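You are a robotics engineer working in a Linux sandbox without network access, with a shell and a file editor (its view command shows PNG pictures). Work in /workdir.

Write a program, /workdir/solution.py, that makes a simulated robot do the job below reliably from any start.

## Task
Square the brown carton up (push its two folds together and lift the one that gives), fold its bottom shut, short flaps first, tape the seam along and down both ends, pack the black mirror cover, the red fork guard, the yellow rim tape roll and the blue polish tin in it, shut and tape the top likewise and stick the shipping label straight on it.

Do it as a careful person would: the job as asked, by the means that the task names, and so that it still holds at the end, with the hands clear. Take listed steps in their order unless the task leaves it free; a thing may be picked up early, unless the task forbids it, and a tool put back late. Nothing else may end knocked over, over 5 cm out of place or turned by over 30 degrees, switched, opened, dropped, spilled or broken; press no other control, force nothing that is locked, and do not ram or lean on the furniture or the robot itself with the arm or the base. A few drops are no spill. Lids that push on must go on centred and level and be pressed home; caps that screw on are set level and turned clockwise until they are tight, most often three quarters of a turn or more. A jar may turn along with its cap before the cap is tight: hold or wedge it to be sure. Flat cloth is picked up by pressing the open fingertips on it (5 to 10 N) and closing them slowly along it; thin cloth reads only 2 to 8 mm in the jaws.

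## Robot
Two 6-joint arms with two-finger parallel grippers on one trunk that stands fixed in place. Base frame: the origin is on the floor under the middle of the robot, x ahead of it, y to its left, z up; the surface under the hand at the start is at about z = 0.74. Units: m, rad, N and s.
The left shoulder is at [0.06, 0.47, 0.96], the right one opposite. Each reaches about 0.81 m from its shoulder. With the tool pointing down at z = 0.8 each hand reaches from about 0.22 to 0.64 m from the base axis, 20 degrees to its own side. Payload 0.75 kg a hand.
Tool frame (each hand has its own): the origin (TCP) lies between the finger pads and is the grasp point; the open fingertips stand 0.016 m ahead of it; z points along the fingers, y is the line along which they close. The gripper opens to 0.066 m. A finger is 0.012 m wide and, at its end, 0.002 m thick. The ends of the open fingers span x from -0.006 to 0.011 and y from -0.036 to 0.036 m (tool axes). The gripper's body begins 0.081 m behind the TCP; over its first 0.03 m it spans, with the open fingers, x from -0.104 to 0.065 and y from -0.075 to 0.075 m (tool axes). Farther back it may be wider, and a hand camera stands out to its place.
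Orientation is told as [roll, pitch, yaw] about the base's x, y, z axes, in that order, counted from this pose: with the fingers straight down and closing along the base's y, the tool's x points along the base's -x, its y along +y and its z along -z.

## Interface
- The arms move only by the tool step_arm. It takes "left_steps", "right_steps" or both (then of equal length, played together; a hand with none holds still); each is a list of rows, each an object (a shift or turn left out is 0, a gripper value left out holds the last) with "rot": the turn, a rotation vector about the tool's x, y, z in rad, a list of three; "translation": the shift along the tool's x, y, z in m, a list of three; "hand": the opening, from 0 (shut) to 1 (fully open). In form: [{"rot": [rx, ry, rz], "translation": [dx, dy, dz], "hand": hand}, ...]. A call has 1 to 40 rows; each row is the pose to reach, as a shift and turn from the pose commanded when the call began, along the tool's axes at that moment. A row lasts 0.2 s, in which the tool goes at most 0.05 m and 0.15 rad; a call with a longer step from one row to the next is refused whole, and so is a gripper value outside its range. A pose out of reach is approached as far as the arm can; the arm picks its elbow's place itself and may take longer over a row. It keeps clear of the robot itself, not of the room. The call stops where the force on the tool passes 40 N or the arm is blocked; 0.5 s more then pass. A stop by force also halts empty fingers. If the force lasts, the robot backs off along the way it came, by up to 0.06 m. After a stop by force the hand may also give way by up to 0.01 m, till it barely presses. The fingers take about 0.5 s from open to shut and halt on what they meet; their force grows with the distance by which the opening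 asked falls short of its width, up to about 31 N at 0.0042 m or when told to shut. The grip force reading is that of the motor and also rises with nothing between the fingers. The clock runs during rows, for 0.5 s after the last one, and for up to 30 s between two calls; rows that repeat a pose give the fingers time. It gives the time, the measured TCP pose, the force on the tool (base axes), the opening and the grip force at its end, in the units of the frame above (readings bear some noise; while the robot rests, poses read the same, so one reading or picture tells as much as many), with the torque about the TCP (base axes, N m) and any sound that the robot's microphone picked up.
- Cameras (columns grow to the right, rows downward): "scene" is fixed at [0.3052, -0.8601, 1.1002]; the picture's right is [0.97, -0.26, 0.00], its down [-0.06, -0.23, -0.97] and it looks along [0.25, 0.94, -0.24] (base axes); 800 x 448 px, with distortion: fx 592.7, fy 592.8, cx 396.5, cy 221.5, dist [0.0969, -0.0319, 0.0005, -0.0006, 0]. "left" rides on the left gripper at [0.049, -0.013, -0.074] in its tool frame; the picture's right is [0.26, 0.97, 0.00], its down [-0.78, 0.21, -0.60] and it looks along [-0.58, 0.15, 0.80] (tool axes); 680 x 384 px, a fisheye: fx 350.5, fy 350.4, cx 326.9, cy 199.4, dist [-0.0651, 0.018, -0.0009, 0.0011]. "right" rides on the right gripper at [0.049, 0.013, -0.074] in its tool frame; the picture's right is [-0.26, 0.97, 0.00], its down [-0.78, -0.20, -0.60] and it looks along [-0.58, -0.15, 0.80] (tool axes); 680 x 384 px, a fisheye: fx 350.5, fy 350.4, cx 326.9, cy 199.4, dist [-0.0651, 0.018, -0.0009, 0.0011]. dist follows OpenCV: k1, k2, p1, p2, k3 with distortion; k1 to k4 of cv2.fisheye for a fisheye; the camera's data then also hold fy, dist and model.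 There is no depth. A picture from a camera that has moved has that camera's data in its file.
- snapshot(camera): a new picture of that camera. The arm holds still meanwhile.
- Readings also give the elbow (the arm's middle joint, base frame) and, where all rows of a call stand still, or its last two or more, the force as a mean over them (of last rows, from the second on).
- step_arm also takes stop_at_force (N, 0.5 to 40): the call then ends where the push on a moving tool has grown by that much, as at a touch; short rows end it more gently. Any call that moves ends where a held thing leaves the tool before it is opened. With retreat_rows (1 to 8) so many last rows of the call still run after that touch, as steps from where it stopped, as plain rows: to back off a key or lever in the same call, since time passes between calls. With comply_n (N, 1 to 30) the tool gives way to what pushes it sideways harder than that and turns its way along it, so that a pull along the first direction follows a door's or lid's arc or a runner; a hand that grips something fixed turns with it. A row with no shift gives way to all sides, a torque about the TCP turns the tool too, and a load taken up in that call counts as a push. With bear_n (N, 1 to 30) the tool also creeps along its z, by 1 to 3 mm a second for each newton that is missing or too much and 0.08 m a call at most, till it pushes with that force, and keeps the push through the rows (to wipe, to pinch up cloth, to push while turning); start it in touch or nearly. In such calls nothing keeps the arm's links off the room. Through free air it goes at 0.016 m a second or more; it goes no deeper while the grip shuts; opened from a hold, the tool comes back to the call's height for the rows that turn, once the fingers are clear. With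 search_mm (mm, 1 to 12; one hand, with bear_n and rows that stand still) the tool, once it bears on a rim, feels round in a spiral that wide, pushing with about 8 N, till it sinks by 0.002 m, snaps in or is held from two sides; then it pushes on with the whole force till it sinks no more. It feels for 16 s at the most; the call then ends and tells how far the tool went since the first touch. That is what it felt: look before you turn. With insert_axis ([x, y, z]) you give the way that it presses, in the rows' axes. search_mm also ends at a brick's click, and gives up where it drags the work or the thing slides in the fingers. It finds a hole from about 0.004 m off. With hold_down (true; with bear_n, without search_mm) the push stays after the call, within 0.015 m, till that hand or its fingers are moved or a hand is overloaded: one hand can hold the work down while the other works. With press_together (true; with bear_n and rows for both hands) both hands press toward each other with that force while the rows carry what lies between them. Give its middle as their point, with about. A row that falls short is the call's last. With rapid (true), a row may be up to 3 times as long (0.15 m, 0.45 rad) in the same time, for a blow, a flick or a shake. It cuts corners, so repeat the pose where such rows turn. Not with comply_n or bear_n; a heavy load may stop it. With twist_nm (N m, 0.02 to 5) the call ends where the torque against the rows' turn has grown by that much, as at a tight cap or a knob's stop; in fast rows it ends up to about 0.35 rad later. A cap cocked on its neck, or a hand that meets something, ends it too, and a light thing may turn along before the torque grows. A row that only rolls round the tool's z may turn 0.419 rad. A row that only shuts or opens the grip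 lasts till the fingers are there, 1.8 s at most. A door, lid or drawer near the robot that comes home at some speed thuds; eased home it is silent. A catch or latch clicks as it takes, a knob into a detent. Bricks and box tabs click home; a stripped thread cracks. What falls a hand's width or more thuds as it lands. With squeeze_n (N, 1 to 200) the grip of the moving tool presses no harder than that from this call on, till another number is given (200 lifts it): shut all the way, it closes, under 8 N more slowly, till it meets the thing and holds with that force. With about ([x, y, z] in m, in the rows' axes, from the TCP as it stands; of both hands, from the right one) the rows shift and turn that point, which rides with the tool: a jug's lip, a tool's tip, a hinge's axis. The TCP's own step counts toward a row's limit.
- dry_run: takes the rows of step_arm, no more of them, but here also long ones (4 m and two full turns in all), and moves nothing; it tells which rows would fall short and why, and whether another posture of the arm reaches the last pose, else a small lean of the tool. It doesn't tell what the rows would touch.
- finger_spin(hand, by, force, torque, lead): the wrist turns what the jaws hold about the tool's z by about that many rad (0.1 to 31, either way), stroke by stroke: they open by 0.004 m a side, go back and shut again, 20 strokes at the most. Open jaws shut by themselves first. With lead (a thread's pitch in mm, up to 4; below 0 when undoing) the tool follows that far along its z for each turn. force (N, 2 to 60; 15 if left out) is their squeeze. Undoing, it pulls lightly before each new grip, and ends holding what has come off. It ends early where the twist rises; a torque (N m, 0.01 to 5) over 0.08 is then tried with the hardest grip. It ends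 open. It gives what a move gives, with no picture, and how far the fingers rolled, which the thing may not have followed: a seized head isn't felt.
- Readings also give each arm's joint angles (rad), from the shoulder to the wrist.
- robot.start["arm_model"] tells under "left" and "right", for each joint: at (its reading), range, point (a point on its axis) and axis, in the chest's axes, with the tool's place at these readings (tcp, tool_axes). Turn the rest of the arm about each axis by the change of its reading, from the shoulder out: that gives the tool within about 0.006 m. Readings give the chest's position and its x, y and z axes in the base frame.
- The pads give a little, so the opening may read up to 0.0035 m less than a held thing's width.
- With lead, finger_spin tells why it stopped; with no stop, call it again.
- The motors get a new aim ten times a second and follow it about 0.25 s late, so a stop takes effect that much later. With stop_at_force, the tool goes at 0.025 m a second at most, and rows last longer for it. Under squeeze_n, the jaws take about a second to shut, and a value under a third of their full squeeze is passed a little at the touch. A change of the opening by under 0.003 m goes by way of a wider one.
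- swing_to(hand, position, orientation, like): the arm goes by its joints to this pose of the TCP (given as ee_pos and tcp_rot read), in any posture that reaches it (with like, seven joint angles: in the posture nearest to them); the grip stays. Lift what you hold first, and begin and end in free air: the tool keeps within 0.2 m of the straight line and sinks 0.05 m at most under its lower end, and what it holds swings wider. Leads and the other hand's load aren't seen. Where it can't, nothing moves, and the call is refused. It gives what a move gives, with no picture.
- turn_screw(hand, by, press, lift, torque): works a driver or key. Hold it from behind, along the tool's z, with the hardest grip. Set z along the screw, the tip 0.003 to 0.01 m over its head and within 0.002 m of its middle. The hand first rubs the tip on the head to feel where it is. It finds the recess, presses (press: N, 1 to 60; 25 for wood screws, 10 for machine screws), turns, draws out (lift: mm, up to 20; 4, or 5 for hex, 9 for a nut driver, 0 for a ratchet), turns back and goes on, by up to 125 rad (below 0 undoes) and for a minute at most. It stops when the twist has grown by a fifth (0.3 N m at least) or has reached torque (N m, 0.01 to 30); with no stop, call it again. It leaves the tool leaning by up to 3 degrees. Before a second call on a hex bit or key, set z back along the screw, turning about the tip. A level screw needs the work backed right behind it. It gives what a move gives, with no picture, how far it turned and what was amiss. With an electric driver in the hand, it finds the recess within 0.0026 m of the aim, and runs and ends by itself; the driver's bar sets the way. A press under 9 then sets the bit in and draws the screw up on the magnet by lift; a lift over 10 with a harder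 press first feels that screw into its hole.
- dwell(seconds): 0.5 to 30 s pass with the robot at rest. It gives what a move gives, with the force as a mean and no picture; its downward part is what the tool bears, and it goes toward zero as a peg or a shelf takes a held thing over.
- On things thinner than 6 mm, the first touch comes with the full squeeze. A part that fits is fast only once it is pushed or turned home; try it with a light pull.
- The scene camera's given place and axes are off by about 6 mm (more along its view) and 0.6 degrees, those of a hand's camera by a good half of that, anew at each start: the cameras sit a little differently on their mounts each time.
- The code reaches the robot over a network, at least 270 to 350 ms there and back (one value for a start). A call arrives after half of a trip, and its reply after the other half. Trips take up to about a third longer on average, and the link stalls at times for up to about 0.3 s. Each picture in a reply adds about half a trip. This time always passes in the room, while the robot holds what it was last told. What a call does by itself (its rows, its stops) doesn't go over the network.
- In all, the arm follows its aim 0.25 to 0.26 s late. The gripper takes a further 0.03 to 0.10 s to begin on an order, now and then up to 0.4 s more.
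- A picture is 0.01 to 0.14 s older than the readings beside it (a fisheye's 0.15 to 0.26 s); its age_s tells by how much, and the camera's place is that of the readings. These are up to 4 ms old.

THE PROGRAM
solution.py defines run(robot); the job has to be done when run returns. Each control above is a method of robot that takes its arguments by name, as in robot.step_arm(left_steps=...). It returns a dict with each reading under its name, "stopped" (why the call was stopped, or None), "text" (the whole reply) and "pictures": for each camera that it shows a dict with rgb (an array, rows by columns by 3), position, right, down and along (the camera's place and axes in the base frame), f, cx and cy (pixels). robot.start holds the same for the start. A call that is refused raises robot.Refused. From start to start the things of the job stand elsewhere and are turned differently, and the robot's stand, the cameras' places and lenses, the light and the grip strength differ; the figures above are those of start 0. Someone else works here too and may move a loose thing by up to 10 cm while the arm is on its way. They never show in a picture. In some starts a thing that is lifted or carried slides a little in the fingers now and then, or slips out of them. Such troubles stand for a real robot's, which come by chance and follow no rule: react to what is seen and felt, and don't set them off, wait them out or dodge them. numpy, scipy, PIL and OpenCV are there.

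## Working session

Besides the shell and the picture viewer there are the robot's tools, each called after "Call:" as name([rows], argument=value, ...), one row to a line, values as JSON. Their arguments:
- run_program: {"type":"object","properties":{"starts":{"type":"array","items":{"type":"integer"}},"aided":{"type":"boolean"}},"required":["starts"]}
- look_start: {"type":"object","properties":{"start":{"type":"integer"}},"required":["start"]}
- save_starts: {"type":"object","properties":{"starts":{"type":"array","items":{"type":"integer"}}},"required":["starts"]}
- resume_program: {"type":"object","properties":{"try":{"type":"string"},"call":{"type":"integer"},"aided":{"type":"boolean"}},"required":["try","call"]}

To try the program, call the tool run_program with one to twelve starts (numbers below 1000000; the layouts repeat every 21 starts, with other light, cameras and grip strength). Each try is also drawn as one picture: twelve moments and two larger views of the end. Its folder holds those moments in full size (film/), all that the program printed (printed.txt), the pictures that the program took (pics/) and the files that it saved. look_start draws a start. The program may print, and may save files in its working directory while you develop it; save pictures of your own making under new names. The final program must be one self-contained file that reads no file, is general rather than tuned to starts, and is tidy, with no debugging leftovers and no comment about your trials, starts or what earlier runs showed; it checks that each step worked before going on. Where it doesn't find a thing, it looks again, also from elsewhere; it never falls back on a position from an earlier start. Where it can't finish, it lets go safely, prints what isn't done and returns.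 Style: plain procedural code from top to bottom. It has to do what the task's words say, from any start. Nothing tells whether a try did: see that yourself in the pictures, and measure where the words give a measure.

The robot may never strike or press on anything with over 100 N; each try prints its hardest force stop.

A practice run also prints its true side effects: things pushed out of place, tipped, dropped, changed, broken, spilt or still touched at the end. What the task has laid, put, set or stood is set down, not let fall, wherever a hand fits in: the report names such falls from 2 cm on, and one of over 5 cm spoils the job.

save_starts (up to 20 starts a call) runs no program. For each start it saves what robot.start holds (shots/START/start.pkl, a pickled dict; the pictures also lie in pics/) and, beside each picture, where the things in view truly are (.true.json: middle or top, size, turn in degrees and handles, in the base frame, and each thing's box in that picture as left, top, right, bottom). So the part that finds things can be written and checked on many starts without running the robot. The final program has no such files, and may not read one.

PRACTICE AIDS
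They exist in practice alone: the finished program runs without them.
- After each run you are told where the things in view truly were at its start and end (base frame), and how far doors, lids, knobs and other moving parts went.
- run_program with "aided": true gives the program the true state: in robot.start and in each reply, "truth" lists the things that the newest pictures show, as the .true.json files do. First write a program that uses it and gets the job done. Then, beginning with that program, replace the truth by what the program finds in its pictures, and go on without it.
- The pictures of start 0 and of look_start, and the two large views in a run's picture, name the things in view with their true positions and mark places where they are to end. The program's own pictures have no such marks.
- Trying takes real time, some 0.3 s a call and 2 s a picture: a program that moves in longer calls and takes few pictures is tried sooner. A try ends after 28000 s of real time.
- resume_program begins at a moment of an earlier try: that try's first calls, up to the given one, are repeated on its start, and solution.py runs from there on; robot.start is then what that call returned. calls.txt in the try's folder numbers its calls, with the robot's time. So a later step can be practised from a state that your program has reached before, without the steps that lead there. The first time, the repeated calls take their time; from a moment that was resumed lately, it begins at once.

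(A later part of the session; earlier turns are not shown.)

```bash
cd /workdir; cat src/b_vision.py
```

```text
# ---------------------------------------------------------------- cameras

def nominal_mount(hand):
    s = SIDE[hand]
    along = unit(vec(-0.577, 0.153 * s, 0.802))
    right = unit(np.cross(np.cross(along, vec(0.256 * s, 0.9666, 0)), along))
    return vec(0.0487, -0.0128 * s, -0.0738), np.column_stack([right, np.cross(along, right), along])


def mount(hand, error):
    p, R = nominal_mount(hand)
    return p + error[:3], from_rotvec(error[3:]) @ R


def camera_pose(view, offset, mount_error):
    p, R = forward(view.hand, view.joints + offset)
    at, axes = mount(view.hand, mount_error)
    return p + R @ at, R @ axes


def look(hand):
    """A picture from a hand's camera, with its true pose and its colours relative to the table's green."""
    picture = state.robot.snapshot(camera=hand)["pictures"][hand]
    at, axes = nominal_mount(hand)
    R = Rotation.from_matrix(np.column_stack([picture["right"], picture["down"], picture["along"]])).as_matrix() @ axes.T
    view = SimpleNamespace(hand=hand, lens=picture, joints=inverse(hand, (picture["position"] - R @ at, R), read_joints(hand)))
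    view.pose = camera_pose(view, state.arm[hand].offset, state.arm[hand].mount)
    view.rgb = cv2.GaussianBlur(picture["rgb"].astype(np.float32), (0, 0), 0.8)
    logs = np.log(cv2.GaussianBlur(view.rgb, (0, 0), 0.9) + 4)
    tone = np.dstack([logs[..., 0] - logs[..., 1], logs[..., 2] - logs[..., 1], logs[..., 1]])
    if hand not in state.white:
        green = (tone[..., 0] < -0.1) & (tone[..., 1] < -0.04) & (view.rgb[..., 1] > 45)
        state.white[hand] = np.median(tone[green], axis=0)
    view.tone = tone - state.white[hand].astype(np.float32)
    return view


def hide_fingers(view, opening):
    """Blank out the hand's own fingers, the robot's stand and the dark corners of the picture."""
    at, axes = mount(view.hand, state.arm[view.hand].mount)
    hidden = np.ones(view.tone.shape[:2], np.uint8)
    cv2.circle(hidden, (round(view.lens["cx"]), round(view.lens["cy"])), 350, 0, -1)
    if view.pose[0][2] > STAND_TOP + 0.03:
        rows, columns = np.mgrid[2:hidden.shape[0]:4, 2:hidden.shape[1]:4]
        stand = on_level(view, np.c_[columns.ravel(), rows.ravel()], STAND_TOP)[:, 0] < STAND_FRONT
        hidden |= np.kron(stand.reshape(rows.shape), np.ones((4, 4), np.uint8))
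    for s in (1, -1):
        for t in np.arange(0, 0.07, 0.005):
            corners = [vec(x, s * (opening / 2 + y), 0.016 - k) for k in (t, t + 0.005)
                       for x in (-0.001 - 0.354 * k, 0.0094 + 0.158 * k) for y in (0, 0.002 + 0.554 * k)]
            cv2.fillConvexPoly(hidden, cv2.convexHull(project(view, np.array(corners), (at, axes)).astype(np.int32)), 1)
    view.tone[cv2.dilate(hidden, np.ones((9, 9))) > 0] = -9
    return view


def is_table(tone):
    return (np.hypot(tone[..., 0], tone[..., 1]) < 0.13) & (tone[..., 2] > -1.0)


def is_card(tone):
    return (tone[..., 0] > 0.37) & (tone[..., 0] < 0.66) & (tone[..., 1] < -0.05) & (tone[..., 1] > -0.4)


def is_carton(tone):
    """Card or tape."""
    return (tone[..., 0] > 0.37) & (tone[..., 0] < 1.0) & (tone[..., 1] < -0.03) & (tone[..., 1] > -1.2)


def project(view, points, pose=None):
    p, R = pose or view.pose
    c, k = view.lens, view.lens["dist"]
    Q = (np.atleast_2d(points) - p) @ R
    r = np.hypot(Q[:, 0], Q[:, 1]) + 1e-12
    t = np.arctan2(r, Q[:, 2])
    t2 = np.minimum(t * t, 2.5)
    s = t * (1 + t2 * (k[0] + t2 * (k[1] + t2 * (k[2] + t2 * k[3])))) / r
    return np.column_stack([Q[:, 0] * s * c["f"] + c["cx"], Q[:, 1] * s * c["fy"] + c["cy"]])


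def rays(view, pixels):
    c, k = view.lens, view.lens["dist"]
    pixels = np.atleast_2d(pixels)
    x, y = (pixels[:, 0] - c["cx"]) / c["f"], (pixels[:, 1] - c["cy"]) / c["fy"]
    t = d = np.hypot(x, y) + 1e-12
    for _ in range(10):
        t = d / (1 + t ** 2 * (k[0] + t ** 2 * (k[1] + t ** 2 * (k[2] + t ** 2 * k[3]))))
    return np.column_stack([x / d * np.sin(t), y / d * np.sin(t), np.cos(t)]) @ view.pose[1].T


def on_level(view, pixels, z):
    d = rays(view, pixels)
    return view.pose[0] + d * ((z - view.pose[0][2]) / np.minimum(d[:, 2], -1e-3))[:, None]


def sample(image, pixels, outside=0.0):
    """Picture values at an array of pixels (rows by columns by 2)."""
    pixels = pixels.astype(np.float32)
    return cv2.remap(image, pixels[..., 0], pixels[..., 1], cv2.INTER_LINEAR, borderValue=(outside,) * 3)


def dotted(lines, spacing=0.006):
    """Points along lines (from, to, outward) with each point's direction and outward side."""
    parts = []
    for a, b, out in lines:
        n = max(3, int(np.linalg.norm(b - a) / spacing))
        parts.append((np.linspace(a, b, n), np.tile(unit(b - a), (n, 1)), np.tile(out, (n, 1))))
    return [np.concatenate(column) for column in zip(*parts)]


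def find_edges(view, dots, reach, strength, pose=None):
    """Seek the edge across each dot, up to `reach` pixels away. Gives its pixel, its normal and whether it was found.

    strength(rgb, tone) scores each place of the profiles, which run outward in half pixels."""
    points, along, out = dots
    middle = project(view, points, pose)
    normal = (project(view, points + along * 1e-4, pose) - middle)[:, ::-1] * vec(1, -1)
    normal /= np.linalg.norm(normal, axis=1, keepdims=True) + 1e-12
    normal *= np.where(((project(view, points + out * 1e-4, pose) - middle) * normal).sum(1) < 0, -1, 1)[:, None]
    steps = np.arange(-reach - 8, reach + 8.1, 0.5)
    pixels = middle[:, None] + normal[:, None] * steps[None, :, None]
    score = strength(sample(view.rgb, pixels), sample(view.tone, pixels, -9.0))
    k, best = np.arange(len(points)), score[:, 16:-16].argmax(1) + 16
    a, b, c = score[k, best - 1], score[k, best], score[k, best + 1]
    fine = np.where((a > 0) & (c > 0), np.clip((a - c) / np.minimum(2 * (a - 2 * b + c), -1e-6), -1, 1), 0)
    return middle + normal * (steps[best] + 0.5 * fine)[:, None], normal, b > 1


def misfit(view, points, edges, pose=None):
    pixels, normal, found = edges
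    return ((project(view, points, pose) - pixels) * normal).sum(1) * found


def ahead(profiles, pixels):
    """The profiles' values so many pixels farther out."""
    return np.roll(profiles, -int(2 * pixels), axis=1)


def fall(profiles):
    return ahead(profiles, -1) - ahead(profiles, 1)


def card_on_table(rgb, tone):
    card, table = is_card(tone), is_table(tone)
    return fall(rgb[..., 0]) / 10 * (ahead(card, -3) & ahead(card, -5) & (ahead(table, 3) | ahead(table, 6)))


def finger_edge(rgb, tone):
    light = rgb.max(2)
    return -fall(light) / 8 * (ahead(tone[..., 2], -3) < -0.55)


# ---------------------------------------------------------------- calibration

def finger_dots():
    """Outline of the open fingertips, in the tool frame."""
    lines = []
    for s in (1, -1):
        back, a, b, pad = (vec(x, y * s, z) for x, y, z in ((0.014, 0.0487, -0.012), (0.0094, 0.0331, 0.016),
                                                          (-0.001, 0.033, 0.016), (-0.0116, 0.0359, -0.014)))
        lines += [(0.8 * a + 0.2 * b, 0.2 * a + 0.8 * b, vec(0, -s, 1)), (0.9 * b + 0.1 * pad, pad, vec(-1, -s, 0)),
                  (0.9 * a + 0.1 * back, back, vec(1, 0, 0.5))]
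    return dotted(lines, 0.0015)


def flat_dots(place):
    """Outline of the flat carton's upper face; place is (x, y, heading from its right fold to its left)."""
    lines = [(vec(-0.1795, -0.045, 0.0128), vec(-0.1795, 0.045, 0.0128), -X)]
    for s in (1, -1):
        lines += [(vec(0.173, 0.123 * s, 0.0075), vec(0.037, 0.123 * s, 0.012), Y * s),
                  (vec(0.023, 0.1266 * s, 0.0128), vec(-0.17, 0.1266 * s, 0.0128), Y * s),
                  (vec(0.1785, 0.055 * s, 0.0072), vec(0.1785, 0.118 * s, 0.0072), X),
                  (vec(-0.1756, 0.058 * s, 0.0128), vec(-0.1756, 0.12 * s, 0.0128), -X)]
    points, along, out = (a @ spin_z(np.radians(place[2])).T for a in dotted(lines))
    return points + vec(place[0], place[1], TABLE), along, out


def survey(views, test, z):
    """Maps of the table at height z, in which `test` holds and in which bare table shows in some view. Rows go along x."""
    grid = np.dstack([*np.meshgrid(MAP_X, MAP_Y, indexing="ij"), np.full((len(MAP_X), len(MAP_Y)), z)])
    tones = np.array([sample(view.tone, project(view, grid.reshape(-1, 3)).reshape(*grid.shape[:2], 2), -9.0) for view in views])
    return test(tones).any(0), is_table(tones).any(0)


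def rough_place(views, z, half, angles):
    """Where an oblong of card with these half sides lies at height z, to a centimetre or two, or None."""
    card, table = survey(views, is_carton, z)
    votes = np.where(table, -1, card).astype(np.float32)
    dx, dy = np.meshgrid(*[np.arange(-56, 57) * CELL] * 2, indexing="ij")
    best = (0.3, None)
    for angle in angles:
        a, b = level(angle)[:2]
        beyond = np.maximum(np.abs(dx * a + dy * b) - half[0], np.abs(dy * a - dx * b) - half[1])
        kernel = (beyond < 0) - 0.7 * ((beyond > 0) & (beyond < 0.03))
        score = cv2.filter2D(votes, -1, (kernel / (beyond < 0).sum()).astype(np.float32), borderType=cv2.BORDER_CONSTANT)
        i, j = np.unravel_index(score.argmax(), score.shape)
        if score[i, j] > best[0]:
            best = (score[i, j], vec(MAP_X[i], MAP_Y[j], angle))
    return best[1]


def facing(hand, R, target, distance):
    """The tool pose with axes R whose camera looks at `target`, drawn toward the shoulder till it is in reach."""
    at, axes = nominal_mount(hand)
    pose = placed(at + axes[:, 2] * distance, R, target)
    home = vec(0.33, 0.33 * SIDE[hand], 1.0)
    for t in np.linspace(0, 1, 21):
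        trial = pose[0] + (home - pose[0]) * t, R
        if joint_room(inverse(hand, trial)) > 0.1:
            break
    return trial


def mount_shift(views):
    """How the camera sits on its hand, from the fingertips' outline in the mean of the pictures."""
    mean = SimpleNamespace(lens=views[0].lens, rgb=np.mean([v.rgb for v in views], 0), tone=np.mean([v.tone for v in views], 0))
    dots, error = finger_dots(), np.zeros(6)
    for reach in (25, 14, 6, 3):
        edges = find_edges(mean, dots, reach, finger_edge, mount(views[0].hand, error))
        error = least_squares(lambda e: np.r_[misfit(mean, dots[0], edges, mount(views[0].hand, e)), e[:3] / 0.002, e[3:] / 0.003],
                              error, loss="soft_l1").x
    return error, lambda e: misfit(mean, dots[0], edges, mount(views[0].hand, e))


def fit_arms(views, place):
    """Learn joint offsets and camera mounts from pictures of the flat carton. Gives its place, or None where a picture does not fit."""
    fingers = {hand: mount_shift([v for v in views if v.hand == hand]) for hand in SIDE}
    part = {"left": slice(3, 15), "right": slice(15, 27)}
    spread = np.r_[np.radians([0.6, 0.6, 0.6, 2.5, 1.5, 3.0]), [0.004] * 3, [0.006] * 3]
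    x = np.r_[place, np.zeros(6), fingers["left"][0], np.zeros(6), fingers["right"][0]]

    def pose(view, x):
        return camera_pose(view, x[part[view.hand]][:6], x[part[view.hand]][6:])

    def errors(x):
        points = flat_dots(x[:3])[0]
        return np.concatenate([misfit(v, points, e, pose(v, x)) * 0.5 for v, e in zip(views, edges)]
                              + [np.r_[fingers[hand][1](x[part[hand]][6:]), x[part[hand]] / spread] for hand in SIDE])

    for reach in (45, 25, 12, 5, 3):
        dots = flat_dots(x[:3])
        edges = [find_edges(v, dots, reach, card_on_table, pose(v, x)) for v in views]
        x = least_squares(errors, x, loss="soft_l1", f_scale=max(1.0, reach / 10), max_nfev=8,
                          x_scale=np.r_[0.01, 0.01, 1, spread, spread]).x
    dots = flat_dots(x[:3])
    for view in views:
        found = find_edges(view, dots, 20, card_on_table, pose(view, x))
        if (np.abs(misfit(view, dots[0], found, pose(view, x)))[found[2]] < 2.5).sum() < 0.6 * max(found[2].sum(), 20):
            return None
    for hand, arm in state.arm.items():
        arm.target = arm.target + x[part[hand]][:6] - arm.offset
        arm.offset, arm.mount = x[part[hand]][:6], x[part[hand]][6:]
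    return x[:3]


def overview():
    """Pictures of the whole table from above."""
    views = []
    for y, yaw in ((0.36, 0), (0.2, -35)):
        go({hand: [(vec(0.38, y * s, 1.06), turn(Z, yaw * s) @ turn(Y, 25) @ DOWN)] for hand, s in SIDE.items()}, rest=1)
        views += [look(hand) for hand in SIDE]
    return views


def calibrate():
    """Learn the arms' true joint angles and camera mounts from the flat carton, and keep the pictures. Gives the carton's place."""
    for hand in SIDE:
        swing(hand, (vec(0.33, 0.36 * SIDE[hand], 1.06), DOWN))
    for _ in range(3):
        wide = overview()
        place = rough_place(wide, TABLE + 0.01, (0.179, 0.125), range(30, 151, 3))
        if place is None:
            continue
        views = []
        for hand, s in SIDE.items():
            move("right" if hand == "left" else "left", (vec(0.3, -0.42 * s, 1.04), DOWN))
            for lean, pitch, roll in ((55, 0, -20), (50, -15, -90), (20, 15, -80), (5, 20, 0), (30, 0, 50), (60, 10, 60)):
                R = turn(X, -lean * s) @ turn(Y, pitch) @ DOWN @ turn(Z, roll * s)
                pose = facing(hand, R, vec(place[0], place[1], TABLE), 0.33)
                move(hand, (np.maximum(pose[0], vec(0.24, -1, 0.89)), R), rest=1)
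                views.append(look(hand))
        move("right", (vec(0.3, -0.42, 1.04), DOWN))
        place = fit_arms(views, place)
        if place is not None:
            for view in wide + views:
                view.pose = camera_pose(view, state.arm[view.hand].offset, state.arm[view.hand].mount)
            state.views = [hide_fingers(view, OPENING) for view in wide + views]
            return place
    raise Trouble("the flat carton was not found")
```

```bash
cd /workdir; cat src/c_find.py
```

```text
# ---------------------------------------------------------------- shapes in pictures

def block(middle, a, b, c):
    """Corners of a block with the half edges a, b and c."""
    return middle + np.array(list(product((1, -1), repeat=3))) @ np.array([a, b, c])


def drum(middle, radius, half):
    """Points on the rims of a cylinder that stands along z."""
    return middle + np.array([radius * level(a) + s * half * Z for a in range(0, 360, 20) for s in (1, -1)])


def outline(view, solids):
    """Dots on the outline of some convex solids, as (weights of their corners, direction, outward side)."""
    corners = np.concatenate(solids)
    seen = (corners - view.pose[0]) @ view.pose[1]
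    flat = (seen[:, :2] / np.maximum(seen[:, 2:], 0.02)).astype(np.float32)
    ends = np.cumsum([len(solid) for solid in solids])
    hulls = [end - len(solid) + cv2.convexHull(flat[end - len(solid):end], returnPoints=False).ravel() for solid, end in zip(solids, ends)]
    dots, pick = [], np.eye(len(corners))
    for hull in hulls:
        for i, j in zip(hull, np.roll(hull, -1)):
            length, out = np.linalg.norm(corners[j] - corners[i]), unit((flat[j] - flat[i])[::-1] * vec(1, -1))
            for t in np.linspace(0, 1, 2 * round(length / 0.005) + 1)[1::2]:
                weights = (1 - t) * pick[i] + t * pick[j]
                spot = weights @ seen
                beside = tuple(spot[:2] / max(spot[2], 0.02) + 0.008 * out)
                if all(cv2.pointPolygonTest(flat[other], beside, False) < 0 for other in hulls):
                    dots.append((weights, (corners[j] - corners[i]) / length, view.pose[1][:, :2] @ out))
    return [np.array(column) for column in zip(*dots)]


def rim_of(test):
    """An edge strength for find_edges: the step in colour where `test` ceases to hold."""
    def strength(rgb, tone):
        inside, outside = test(tone), ~test(tone) & (tone[..., 2] > HIDDEN)
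        step = ahead(rgb, -4) - ahead(rgb, 4)
        slope = (fall(rgb) * step).sum(2) / (np.linalg.norm(step, axis=2) + 1)
        return slope / 6 * (ahead(inside, -3) & ahead(inside, -5) & ahead(outside, 3) & ahead(outside, 5))
    return strength


def agreement(views, solids, test):
    """The share of the solids' outline along which the pictures show the right colour inside and another outside."""
    good = bad = dots = 0
    for view in views:
        weights, _, out = outline(view, solids)
        points = weights @ np.concatenate(solids)
        middle = project(view, points)
        step = project(view, points + out * 1e-4) - middle
        step *= 4 / np.linalg.norm(step, axis=1, keepdims=True)
        inside, outside = sample(view.tone, np.array([middle - step, middle + step]), -9.0)
        good += (test(inside) & ~test(outside) & (outside[:, 2] > HIDDEN)).sum()
        over_table = on_level(view, middle + step, TABLE)[:, 0] > NEAR_EDGE      # the floor may have the colour of card
        bad += (test(outside) & over_table | ~test(inside) & (inside[:, 2] > -0.7)).sum()
        dots += len(points)
    return good / max(good + bad, 0.3 * dots)


def softened(errors):
    """Errors whose squares grow only in proportion when they are large."""
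    return errors / (1 + errors ** 2) ** 0.25


def fit_shape(views, shape, start, spread, test):
    """The numbers x, near `start`, for which the solids shape(x) match the pictures, or None."""
    def errors(x):
        corners = np.concatenate(shape(x))
        return np.concatenate([misfit(v, dots[0] @ corners, e) for v, dots, e in zip(views, outlines, edges)])

    x, spread = np.array(start, float), np.array(spread, float)
    for reach in (36, 20, 10, 5, 3):
        outlines = [outline(v, shape(x)) for v in views]
        edges = [find_edges(v, (dots[0] @ np.concatenate(shape(x)), *dots[1:]), reach, rim_of(test)) for v, dots in zip(views, outlines)]
        x = least_squares(lambda x: np.r_[softened(errors(x) / 2), 3 * (x - start) / spread], x, x_scale=spread, max_nfev=8).x
    return x if agreement(views, shape(x), test) > 0.68 else None


def patches(view, test, z):
    """Each patch of a colour that shows whole, laid on the level z: its middle, the way it is longest, its length and its width."""
    mask = cv2.morphologyEx(test(view.tone).astype(np.uint8), cv2.MORPH_OPEN, np.ones((3, 3)))
    mask = cv2.morphologyEx(mask, cv2.MORPH_CLOSE, np.ones((5, 5)))
    unseen = cv2.dilate((view.tone[..., 2] <= HIDDEN).astype(np.uint8), np.ones((5, 5)), borderValue=1)
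    found = []
    for contour in cv2.findContours(mask, cv2.RETR_EXTERNAL, cv2.CHAIN_APPROX_NONE)[0]:
        pixels = contour[:, 0]
        if len(pixels) > 40 and unseen[pixels[:, 1], pixels[:, 0]].mean() < 0.06:
            points = on_level(view, pixels, z)
            (x, y), sides, angle = cv2.minAreaRect(points[:, :2].astype(np.float32))
            found.append(SimpleNamespace(at=vec(x, y, z), along=level(angle + 90 * (sides[1] > sides[0])), length=max(sides), width=min(sides),
                                         points=points))
    return [patch for patch in found if 0.18 < patch.at[0] < 0.85 and abs(patch.at[1]) < 0.68]


def share_of(test, view, patch, scale):
    """The share of a patch's outline, scaled about its middle, where the picture shows a colour; not a number where little of it is in view."""
    tone = sample(view.tone, project(view, patch.at + scale * (patch.points - patch.at))[None], -9.0)[0]
    seen = tone[:, 2] > HIDDEN
    return test(tone[seen]).mean() if seen.sum() > 10 else np.nan


# ---------------------------------------------------------------- the carton

def standing_shape(x, rim):
    """Solids of the standing carton; x holds its place, heading and skew, then the near, far, left and right flaps' angles."""
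    at, d, n = vec(x[0], x[1], rim), level(x[2]), level(x[2] - 90 + x[3])
    down = Z * (TABLE - rim) / 2
    solids = [np.vstack([block(at + down, d * LONG, n * (SHORT + CARD), down), block(at + down, d * (LONG + CARD), n * SHORT, down)])]
    for angle, out, hinge, side in zip(x[4:], (d, -d, n, -n), (LONG, LONG, SHORT, SHORT), (n * 0.0715, n * 0.0715, d * 0.102, d * 0.102)):
        up = leaning(Z, -out, angle)
        middle = at + out * (hinge + CARD / 2) + up * FLAP / 2 - Z * CARD * (hinge == LONG)
        solids.append(block(middle, up * FLAP / 2, side, leaning(out, Z, angle) * CARD / 2))
    return solids


def lying_shape(x):
    """The carton lying on a long wall; x holds the place that it had when flat and how far its walls are raised."""
    u = level(x[2])
    left, rise = vec(x[0], x[1], TABLE) + 0.179 * u, 0.148 * leaning(-u, Z, x[3])
    edge = np.array([left, left - 0.21 * u, left - 0.21 * u + rise, left + rise])
    edge = np.vstack([edge, edge + 0.007 * Z])
    return [np.vstack([edge + s * 0.125 * np.cross(u, Z) for s in (1, -1)])]


def carton_at(x, y, angle, rim, flaps, skew=0.0):
    """The standing carton: the middle of its rim, the ways to its near end and to its left side, and its flaps' angles."""
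    top = rim + FLAP * np.cos(np.radians(min(np.abs(flaps).min(), 90)))
    return SimpleNamespace(at=vec(x, y, rim), d=level(angle), n=level(angle - 90), angle=angle, skew=skew, flaps=np.array(flaps, float), top=top)


def numbers(box):
    return np.r_[box.at[:2], box.angle, box.skew, box.flaps]


def fit_standing(views, box):
    """The carton as the pictures show it, near where `box` says, or None."""
    spread = np.r_[0.06, 0.06, 25, 15, np.where(np.abs(box.flaps) < 5, 2, 15)]
    x = fit_shape(views, lambda x: standing_shape(x, box.at[2]), numbers(box), spread, is_carton)
    return None if x is None else carton_at(*x[:3], box.at[2], x[4:], x[3])


def see(hand):
    return hide_fingers(look(hand), width(hand))


def sight(hand, target, azimuth, elevation, distance):
    """A pose within reach from which the hand's camera looks at `target`, as nearly as may be in the given way."""
    at, axes = nominal_mount(hand)
    home = heading(target - vec(0.06, 0.47 * SIDE[hand], 0))
    poses = []
    for drawn, lowered, roll in product((0, 0.5, 1), (0, 12, 24), (0, 30, -30, 60, -60, 90, -90, 130, -130, 180)):
        ahead_of = level(azimuth + drawn * wrap(home - azimuth))
        along = leaning(ahead_of, -Z, elevation - lowered)
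        R = turn(along, roll) @ tool_axes(along, -ahead_of) @ tool_axes(axes[:, 2], X).T
        pose = placed(at, R, target - distance * along)
        poses.append((min(room(hand, [pose])[0] - 0.12, 5 * headroom(pose) - 0.05), pose))
        if poses[-1][0] > 0:
            break
    return max(poses, key=lambda scored: scored[0])[1]


def look_at(target, azimuths, elevation, distance):
    """Pictures of a place, one from each hand named in `azimuths`, with the fingers open."""
    for hand, azimuth in azimuths.items():
        travel(hand, sight(hand, target, azimuth, elevation, distance))
    go({hand: [aim(hand)] for hand in azimuths}, dict.fromkeys(azimuths, 1), rest=2)
    return [see(hand) for hand in azimuths]


def find_standing(box):
    """Look at the standing carton, which should be about as `box` says, though its flaps may not. Gives it as it is, or None."""
    state.box, at = box, box.at
    others = [[short, short, left, right] for short in (88, 40) for left, right in ((45, 45), (0, 0), (-35, -35), (45, -10), (-10, 45))]
    for attempt, (azimuth, distance) in enumerate(((65, 0.38), (40, 0.42), (90, 0.42))):
        views = look_at(vec(*at[:2], box.at[2] - 0.02), {"left": -azimuth, "right": azimuth}, 48, distance)
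        found = fit_standing(views, box)
        if not found:
            rough = rough_place(views, TABLE + 0.05, (LONG + 0.01, SHORT + 0.01), box.angle + np.arange(-60, 61, 4))
            at = at if rough is None else rough
            found = rough is not None and fit_standing(views, carton_at(*rough, box.at[2], box.flaps, box.skew))
        if not found and attempt and box.flaps.any():
            guesses = [carton_at(*box.at[:2], box.angle, box.at[2], flaps, box.skew) for flaps in others]
            guesses.sort(key=lambda guess: -agreement(views, standing_shape(numbers(guess), box.at[2]), is_carton))
            found = next(filter(None, (fit_standing(views, guess) for guess in guesses[:3])), None)
        if found:
            state.box = found
            return found
    return None


def refind(box, flaps=None):
    found = find_standing(box if flaps is None else carton_at(*box.at[:2], box.angle, box.at[2], flaps))
    if not found:
        raise Trouble("the carton does not stand as it should")
    return found


def fit_lying(views, place):
    return fit_shape(views, lying_shape, place, [0.06, 0.06, 25, 12], is_carton)


def find_lying(place):
    """Look for the carton lying on a long wall, about at `place`. Gives its place and how far its walls are raised, or None."""
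    at = place
    for azimuth in (65, 30, 90):
        views = look_at(vec(*at[:2], TABLE), {"left": -azimuth, "right": azimuth}, 52, 0.42)
        for raised in (2, 25, 55, 90):
            half = LONG + SHORT * level(raised)[0]
            rough = rough_place(views, TABLE + 0.005 + SHORT * level(raised)[1], (half, 0.125), range(30, 151, 3))
            if rough is not None:
                at = rough
                found = fit_lying(views, np.r_[rough[:2] + (half - 0.179) * level(rough[2])[:2], rough[2], raised])
                if found is not None:
                    return np.r_[found[:3], found[3] if found[3] > 6 else 2]
    return None


def free_table(place):
    """A map of how far each spot of the table is from the nearest thing, the flat carton at `place` apart."""
    dx, dy = np.meshgrid(MAP_X - place[0], MAP_Y - place[1], indexing="ij")
    a, b = level(place[2])[:2]
    under = (np.abs(dx * a + dy * b) < 0.195) & (np.abs(dy * a - dx * b) < 0.14)
    free = cv2.morphologyEx((survey(state.views, is_carton, TABLE)[1] | under).astype(np.uint8), cv2.MORPH_CLOSE, np.ones((3, 3)))
    return CELL * (cv2.distanceTransform(free, cv2.DIST_L2, 5) - cv2.distanceTransform(1 - free, cv2.DIST_L2, 5))


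def roomiest(free, places, corners, enough):
    """Of some places (x, y, heading), best first, the one that leaves an outline the most room, up to `enough`."""
    edge = np.concatenate([np.linspace(a, b, 16) for a, b in zip(corners, np.roll(corners, 1, axis=0))])

    def score(place):
        x, y = (edge @ turn(Z, place[2]).T)[:, :2].T + np.array(place)[:2, None]
        spare = free[np.searchsorted(MAP_X, x - CELL / 2), np.searchsorted(MAP_Y, y - CELL / 2)].min()
        return min(spare, enough) - 0.2 * np.linalg.norm(np.subtract(place, places[0]) * vec(1, 1, 0.002))
    return max(places, key=score)


# ---------------------------------------------------------------- the other things

def is_black(tone):
    tint = np.hypot(tone[..., 0] - 0.28, tone[..., 1] - 0.15)
    return (tone[..., 2] < np.where(tint < 0.19, -0.4, -1.15)) & (tint < 0.5) & (tone[..., 2] > HIDDEN)


def is_red(tone):
    return (tone[..., 0] > 1.1) & (tone[..., 1] > -0.1)


def is_yellow(tone):
    return (tone[..., 0] > 0.25) & (tone[..., 0] < 0.6) & (tone[..., 1] < -0.55) & (tone[..., 2] > HIDDEN)


def is_blue(tone):
    return (tone[..., 0] < 0.1) & (tone[..., 1] > 0.55)


def is_white(tone):
    return (np.hypot(tone[..., 0] - 0.25, tone[..., 1] - 0.14) < 0.15) & (tone[..., 2] > 0.05)


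def is_tape(tone):
    return (tone[..., 0] > 0.52) & (tone[..., 0] < 1.1) & (tone[..., 1] < -0.28)


def spot(view, test, z, length, breadth, allowed=lambda view, patch: patch.at[1] > -0.48):
    """The patch of this colour that has about this length and breadth, or None."""
    fitting = [p for p in patches(view, test, z) if -0.015 < p.length - length < 0.025 and -0.018 < p.width - breadth < 0.03 and allowed(view, p)]
    return min(fitting, key=lambda p: abs(p.length - length) + abs(p.width - breadth), default=None)


def on_table(view, patch):
    """Whether a patch has bare table round it, on the left arm's side."""
    return patch.at[1] > -0.12 and share_of(is_table, view, patch, 1.5) > 0.45


def spot_gun(view):
    """The tape gun lying on its side, by the red hub of its roll and its red handle, or None."""
    hub = spot(view, is_red, 0.794, 0.066, 0.066)
    handles = [p for p in patches(view, is_red, 0.769) if 0.11 < p.length < 0.16 and p.width < 0.05]
    for handle in handles if hub else ():
        angle = heading(hub.at - handle.at) - heading(GUN_ROLL - GUN_HANDLE)
        if abs(np.linalg.norm((hub.at - handle.at)[:2]) - np.linalg.norm(GUN_ROLL - GUN_HANDLE)) < 0.012 and abs(wrap(heading(handle.along) - angle, 180)) < 10:
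            return SimpleNamespace(at=vec(*hub.at[:2], 0.769) - turn(Z, angle) @ GUN_ROLL, angle=angle, handle=handle)
    return None


def seek(hand, what, spotter, places, distance):
    """Find a thing and measure it from close above: first where it was last seen, then from above each of some places."""
    def from_above(target, far):
        state.views += look_at(target, {hand: heading(target - vec(0.06, 0.47 * SIDE[hand], 0))}, 80, far)
        return spotter(state.views[-1])

    for place in [None] + places:
        known = from_above(vec(*place, TABLE), 0.38) if place else next(filter(None, map(spotter, state.views[::-1])), None)
        far = distance
        for _ in range(4 if known else 0):
            thing = from_above(known.at, far)
            if thing and np.linalg.norm((thing.at - known.at)[:2]) < 0.03:
                return thing
            known, far = (thing, distance) if thing else (known, min(far + 0.07, 0.42))
    raise Trouble(f"the {what} was not found")


def still_there(view, patch):
    """Whether no bare table shows where a patch was."""
    return share_of(lambda tone: is_table(tone) & (tone[..., 2] > -0.65), view, patch, 0.7) < 0.12
```

```bash
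cd /workdir; cat src/d_steps.py
```

```text
# ---------------------------------------------------------------- squaring the carton

def inset(place):
    """How far from the middle of the folds, toward the robot, the hands take the lying carton."""
    return np.clip(place[0] - 0.179 * abs(level(place[2])[0]) - 0.28, -0.01, 0.018)


def overhang(place):
    """How far the lying carton must come out from under the robot's stand."""
    return max(0.0, STAND_FRONT + 0.008 - place[0] + np.abs(level(place[2])) @ vec(0.179, 0.125, 0))


def slid(place, by):
    """A place of the lying carton, moved away from the robot."""
    return place + by * np.r_[level(place[2] - 90)[:2], 0, 0]


def fold_pose(s, place, angle, push, lift=0.0, gap=0.0, trim=0.0):
    """A hand against the lying carton's left or right fold, when its walls are raised by `angle`; `trim` raises the right hand alone."""
    u = level(place[2])
    foot = vec(place[0], place[1], TABLE) + u * (0.15 * np.cos(np.radians(angle)) + 0.01 * np.sin(np.radians(angle)) - 0.174)
    left = foot + 0.21 * u + Z * np.interp(angle, [15, 30], [0.004, 0.007])
    right = foot + 0.15 * leaning(-u, Z, angle) + (0.0015 + trim) * Z
    force = s * push * unit(right - left)
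    if s > 0:
        force = force - Z * np.interp(angle, [2, 10, 30], [2, 1, 0]) * (lift == 0)
        return *placed(BACK_EDGE, inward(u, np.interp(angle, [20, 70], [67, 48])), left + lift * Z + gap * u / 10), force
    return *placed(BACK_EDGE, inward(-u, np.interp(angle, [20, 40], [73, 76])), right + lift * Z - gap * u), force


def give():
    """By how much the two hands have come nearer to each other than they were sent, as when they push on nothing."""
    return np.linalg.norm(aim("left")[0] - aim("right")[0]) - np.linalg.norm(where("left")[0] - where("right")[0])


def diagonal(angle):
    """How far apart the two folds are when the walls are raised by `angle`."""
    return 2 * np.linalg.norm(LONG * X + SHORT * level(angle))


def corner_pose(s, middle, line, angle, tipped, slope, push, gap=0.0):
    """A hand at one of the two folds, the carton held between them along `line` and tipped about that."""
    out = s * level(line)
    R = inward(out, slope, turn(level(line), tipped) @ -Z)
    return *placed(BACK_EDGE, R, middle + out * (diagonal(angle) / 2 - 0.003 + gap)), -out * push


def slant(angle):
    """By how much the line through the two folds is turned from the long walls."""
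    return heading(LONG * X + SHORT * level(angle))


def reach_folds(place):
    """Hold both hands just above the folds of the lying carton. Gives its place as they see it, or None."""
    for _ in range(4):
        line, angle = slid(place, -inset(place)), place[3]
        if np.linalg.norm(aim("left")[0] - fold_pose(1, line, angle, 0, 0.04)[0]) > 0.04:
            travel_both(fold_pose, (line, angle, 0, 0.12, 0.015), (line, angle, 0), (line, max(angle, 30), 0))
        both(fold_pose, (line, angle, 0, 0.04, 0.015), grip=dict.fromkeys(SIDE, 0.75), rest=1)
        checked = fit_lying([see(hand) for hand in SIDE], place)
        if checked is not None and (np.abs(checked - place)[:2] < (0.009, 0.006)).all():
            return place
        place = find_lying(place)
        if place is None:
            break
    return None


def push_folds(place, lower):
    """Push the folds together and raise the right one, its fingers `lower` than usual. Tells whether the carton is between the hands."""
    line, angle, trim = slid(place, -inset(place)), place[3], -lower
    both(fold_pose, (line, angle, 0, 0.02, 0.015), (line, angle, 0, 0, 0.015, trim + 0.001), pace=0.008)
    for stage in ((0, 0, 0.007), (2, 0, 0), (6, 0, 0)):
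        both(fold_pose, (line, angle, *stage, trim), pace=0.008)
        trim -= 0.8 * np.clip(where("right")[0][2] - fold_pose(-1, line, angle, *stage, -lower)[0][2], -0.001, 0.004)
    hardest = min(16, *[firmest(hand, fold_pose(s, line, angle, 1)) for hand, s in SIDE.items()])
    out = slid(line, overhang(place))
    raising = [(line if a < 13 else out, a, min(hardest, 4 / np.sin(np.radians(a))), 0, 0, trim) for a in (4, 8, 12, 15, 20, 30) if a > angle]
    if both(fold_pose, *raising, (out, max(angle, 30), min(hardest - 2, 8)), pace=0.012, rest=1) and give() < 0.013:
        return True
    go({hand: [shifted(aim(hand), 0.03 * s * level(place[2]) + 0.02 * Z)] for hand, s in SIDE.items()}, pace=0.012)
    return False


def stand_up(place, stand):
    """Lift the carton between its two folds, tip it, stand it on its top flaps and let it spring back. Tells whether the hands got through."""
    angle = max(place[3], 50)
    lifted = vec(*slid(place, overhang(place) - inset(place))[:2], TABLE + 0.08)
    high, low = (vec(stand[0], stand[1], TABLE + z + inset(place)) for z in (0.207, 0.128))
    tipping = [(high, stand[2], angle + a / 3, a, 35 - a / 6, 6 - a / 90) for a in range(0, 91, 15)]
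    went = (both(corner_pose, (lifted, place[2], angle - 10, 0, 55, 7), pace=0.012)
            and both(corner_pose, *tipping, (low + 0.03 * Z, stand[2], angle + 40, 90, 20, 5), pace=0.015)
            and both(corner_pose, (low, stand[2], angle + 52, 90, 20, 4), pace=0.008, rest=8)
            and both(corner_pose, (low, stand[2], 55, 90, 20, 0), pace=0.008))
    go({hand: [shifted(aim(hand), s * 0.04 * level(stand[2]) + 0.03 * Z)] for hand, s in SIDE.items()}, pace=0.015)
    return went


def fork_pose(s, box, angle, push, gap=0.0):
    """A half open hand astride one of the standing carton's two folds, these pushed together till they are opened by `angle`."""
    line = box.angle + 180 + slant(90 + box.skew)
    out = s * level(line - slant(angle) + angle / 2)
    inside = 0.0165 / np.tan(np.radians(angle / 2)) - CARD / np.sin(np.radians(angle / 2))
    fold = box.at - 0.05 * Z + s * level(line) * (diagonal(angle) / 2 + gap)
    return *placed(BACK_EDGE, inward(out, 30), fold - inside * out), -s * level(line) * push


def overbend(box, bend):
    """Push the standing carton's folds together past square, so that it springs back to square."""
    now = 90 + box.skew
    stages = [(box, angle, 4) for angle in np.linspace(now + 5, bend, 5)]
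    travel_both(fork_pose, (box, now, 0, 0.07), *stages)
    both(fork_pose, (box, now, 0, 0.035), grip=dict.fromkeys(SIDE, 0.5))
    if both(fork_pose, (box, now, 0), *stages, pace=0.008):
        state.robot.dwell(seconds=15)
    both(fork_pose, (box, 110, 1), (box, 85, 0), (box, 85, 0, 0.02), pace=0.008)
    both(fork_pose, (box, 85, 0, 0.07))
    return refind(carton_at(*box.at[:2], box.angle + slant(now) - slant(95), UPTURNED, box.flaps, 5))


def square_up(place, stand):
    """Square the carton up and stand it on its top flaps. Gives it as it stands."""
    place, box = np.r_[place, 2], None
    for lower in (0.0005, 0.002, 0.003, 0.002, 0.0005):
        place = reach_folds(place)
        if place is not None and push_folds(place, lower) and stand_up(place, stand):
            box = find_standing(carton_at(stand[0], stand[1], stand[2] - slant(72) + 180, UPTURNED, [0] * 4, -18))
        if box or place is None:
            break
        state.box = None
        place = find_lying(place)
        if place is None:
            break
    if not box:
        raise Trouble("the carton could not be opened and stood up")
    for bend in (129, 133, 133):
        box = overbend(box, bend)
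        if -4 < box.skew < 16:
            return box
    raise Trouble("the carton does not stay square")


# ---------------------------------------------------------------- flaps

def pinch_pose(s, box, angle, lift=0.0):
    """A hand astride the left or right long flap, which leans out by `angle`."""
    out = s * box.n
    up = leaning(Z, out, angle)
    return box.at + out * SHORT + s * 0.04 * box.d + CARD / 2 * leaning(out, -Z, angle) + (0.0545 + lift) * up, tool_axes(-up, box.d)


def on_way_to(box, site, share):
    at = box.at[:2] + share * (site[:2] - box.at[:2])
    return carton_at(*at, box.angle + share * wrap(site[2] - box.angle), box.at[2], box.flaps)


def turn_to(box, site):
    """Turn the empty carton to the site's heading, by its standing left flap."""
    for _ in range(3):
        if abs(wrap(site[2] - box.angle)) < 12:
            return box
        way = [pinch_pose(1, on_way_to(box, site, share), 0, 0.002) for share in np.linspace(0, 1, 5)]
        park("right")
        travel("left", pinch_pose(1, box, 0, 0.06), *way)
        move("left", pinch_pose(1, box, 0), grip=1, pace=0.02)
        set_grip("left", 0)
        move("left", *way, shifted(way[-1], -0.002 * Z), pace=0.012)
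        set_grip("left", 1)
        move("left", shifted(way[-1], 0.06 * Z))
        box = refind(on_way_to(box, site, 1))
    raise Trouble("the carton could not be turned")


def splay(box, site):
    """Pinch both long flaps, bring the carton to the site and bend them out of the way."""
    for _ in range(3):
        def held(s, lift):
            return pinch_pose(s, box, np.clip(-box.flaps[2 + (s < 0)], -12, 45), lift)

        there = on_way_to(box, site, 1)
        for hand, s in SIDE.items():
            travel(hand, held(s, 0.06), held(s, 0), pinch_pose(s, there, 70))
        both(held, (0.05,), grip=dict.fromkeys(SIDE, 1), rest=1)
        both(held, (0,), pace=0.02)
        go({hand: [aim(hand)] for hand in SIDE}, dict.fromkeys(SIDE, 0), rest=3)
        both(pinch_pose, *[(there, angle) for angle in range(10, 71, 15) if angle > -box.flaps[2:].max()], (there, 70), pace=0.012, rest=15)
        both(pinch_pose, (there, 55), (there, 40), pace=0.012)
        both(pinch_pose, (there, 40), grip=dict.fromkeys(SIDE, 0.6), rest=2)
        both(pinch_pose, (there, 40, 0.06))
        box = refind(there, [*box.flaps[:2], -38, -38])
        if box.flaps[2:].max() < -25 and np.linalg.norm(box.at[:2] - site[:2]) < 0.015:
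            return box
    raise Trouble("the long flaps do not stay open")


def flap_pose(hinge, out, angle, radius, slope, push):
    """A shut hand on the outside of a flap that is folded in by `angle`."""
    face = leaning(out, Z, angle)
    edge = CAMERA_EDGE if angle > slope else BACK_EDGE
    point = hinge + (radius + CAMERA_EDGE[0] - edge[0]) * leaning(Z, -out, angle) + CARD * face
    return *placed(edge, inward(out, slope), point), -push * face


def short_flap_pose(s, box, angle, press, lift=0.0):
    """The left hand on the near short flap, from its end; the right hand on the far one, from the side."""
    out, push = s * box.d, press * np.interp(angle, [0, 25], [1, 3])
    hinge = box.at + out * LONG + 0.02 * box.n + (lift - CARD) * Z
    if s > 0:
        return flap_pose(hinge, out, angle, 0.048, np.interp(angle, [0, 115, 140], [45, 50, 63]), push)
    R = turn(np.cross(Z, out), np.interp(angle, [0, 90, 140], [24, 12, 0])) @ inward(-box.n, np.interp(angle, [0, 75], [50, 65]))
    point = hinge + np.interp(angle, [45, 90], [0.06, 0.054]) * leaning(Z, -out, angle) + CARD * leaning(out, Z, angle)
    return *placed(CAMERA_EDGE + 0.002 * np.sign(R[:, 1] @ -out) * Y, R, point), -push * leaning(out, Z, angle)


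def long_flap_pose(s, box, angle, press, lift=0.0):
    """A shut hand on a long flap. While that leans out, the hand stands steep against its edge, so as not to lift the carton."""
    out = s * box.n
    hinge = box.at + out * SHORT + lift * Z
    if angle >= 0:
        return flap_pose(hinge, out, angle, np.interp(angle, [0, 90], [0.04, 0.046]), np.interp(angle, [0, 25], [67, 45]), 4.5 * press)
    return flap_pose(hinge - FLAP * np.sin(np.radians(angle)) * out + angle / 3000 * Z, out, 0, 0.04, 67, press * np.interp(angle, [-40, 0], [1, 4]))


def fold_short_flaps(box):
    """Press the short flaps well past level and hold them there, so that they stay down. Tells whether they went."""
    stages = [(box, angle, 1) for angle in (*range(0, 90, 15), *np.linspace(90, 143, 5))]
    go({hand: [aim(hand)] for hand in SIDE}, dict.fromkeys(SIDE, 0), rest=2)
    travel_both(short_flap_pose, (box, -17, 0, 0.05), *stages)
    went = both(short_flap_pose, (box, -15, 0), *stages, pace=0.01, rest=1) and max(map(lag, SIDE)) < 0.012
    if went:
        state.robot.dwell(seconds=30)
    both(short_flap_pose, *[(box, angle, 0) for angle in range(130, 59, -14)], (box, 60, 0, 0.06), pace=0.012)
    return went


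def fold_long_flaps(box):
    """Press the long flaps flat over the short ones and hold them there. Tells whether they went."""
    stages = [(box, angle, 1) for angle in (-40, -20, *range(0, 91, 15))]
    go({hand: [aim(hand)] for hand in SIDE}, dict.fromkeys(SIDE, 0), rest=2)
    travel_both(long_flap_pose, (box, -70, 0, 0.06), *stages)
    both(long_flap_pose, (box, -70, 0))
    went = both(long_flap_pose, *stages[:5], pace=0.01, rest=1) and max(map(lag, SIDE)) < 0.015
    went = went and both(long_flap_pose, *stages[5:], pace=0.008, rest=1) and max(where(hand)[0][2] - aim(hand)[0][2] for hand in SIDE) < 0.008
    if went:
        state.robot.dwell(seconds=30)
        both(long_flap_pose, *[(box, angle, 0) for angle in (75, 60, 45)], pace=0.01)
    both(long_flap_pose, (box, 25, 0), (box, 20, 0, 0.06), pace=0.015)
    return went


def fold_flaps(box, site):
    """Fold the short flaps and then the long ones, which stay up a little till they are taped."""
    for _ in range(3):
        if fold_short_flaps(box):
            box = refind(box, [88, 88, *box.flaps[2:]])
            if fold_long_flaps(box):
                box = refind(box, [88, 88, 52, 52])
                if box.flaps[2:].min() > 35:
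                    return box
        box = splay(refind(box), site)
    raise Trouble("the flaps do not fold")


# ---------------------------------------------------------------- turning the carton over

def hug_pose(s, middle, n, turned, push, gap=0.0):
    """A hand against the middle of a long wall. The left one turns the carton, the right one is the pivot."""
    turned *= s > 0
    slope = 40 - 0.4 * turned
    R = inward(s * n, slope, turn(n, -turned) @ -Z) @ ROLLED
    edge = TIP + (CAMERA_EDGE - TIP) * np.clip(slope / 10, -1, 1)
    return *placed(edge, R, middle + s * n * (SHORT + CARD + gap)), -s * n * push + 0.4 * Z * (middle[2] > 0.9)


def turn_over(box, site):
    """Turn the carton from its top flaps onto its taped bottom."""
    held, n = box.at - 0.0625 * Z, level(site[2] - 90)
    high, low = vec(site[0] + 0.012, site[1] + 0.025, 0.94), vec(site[0], site[1], UPRIGHT - 0.037)
    stages = [(held + 0.09 * Z, box.n, 0, 0, 0.07), (held, box.n, 0, 0, 0.02), (held, box.n, 0, 6)]
    stages += [(high, n, turned, 6) for turned in range(0, 181, 15)] + [(low + 0.02 * Z, n, 180, 6), (low, n, 180, 6)]
    travel_both(hug_pose, *stages)
    both(hug_pose, stages[1], grip={"left": 1, "right": 0})
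    both(hug_pose, stages[2], pace=0.008)
    both(hug_pose, stages[3], pace=0.015)
    both(hug_pose, *stages[4:-2])
    both(hug_pose, *stages[-2:], pace=0.01, rest=1)
    both(hug_pose, (low, n, 180, 0, 0.02), (low + 0.14 * Z, n, 180, 0, 0.06), pace=0.015)
    return refind(carton_at(*site, UPRIGHT, [0] * 4))
```

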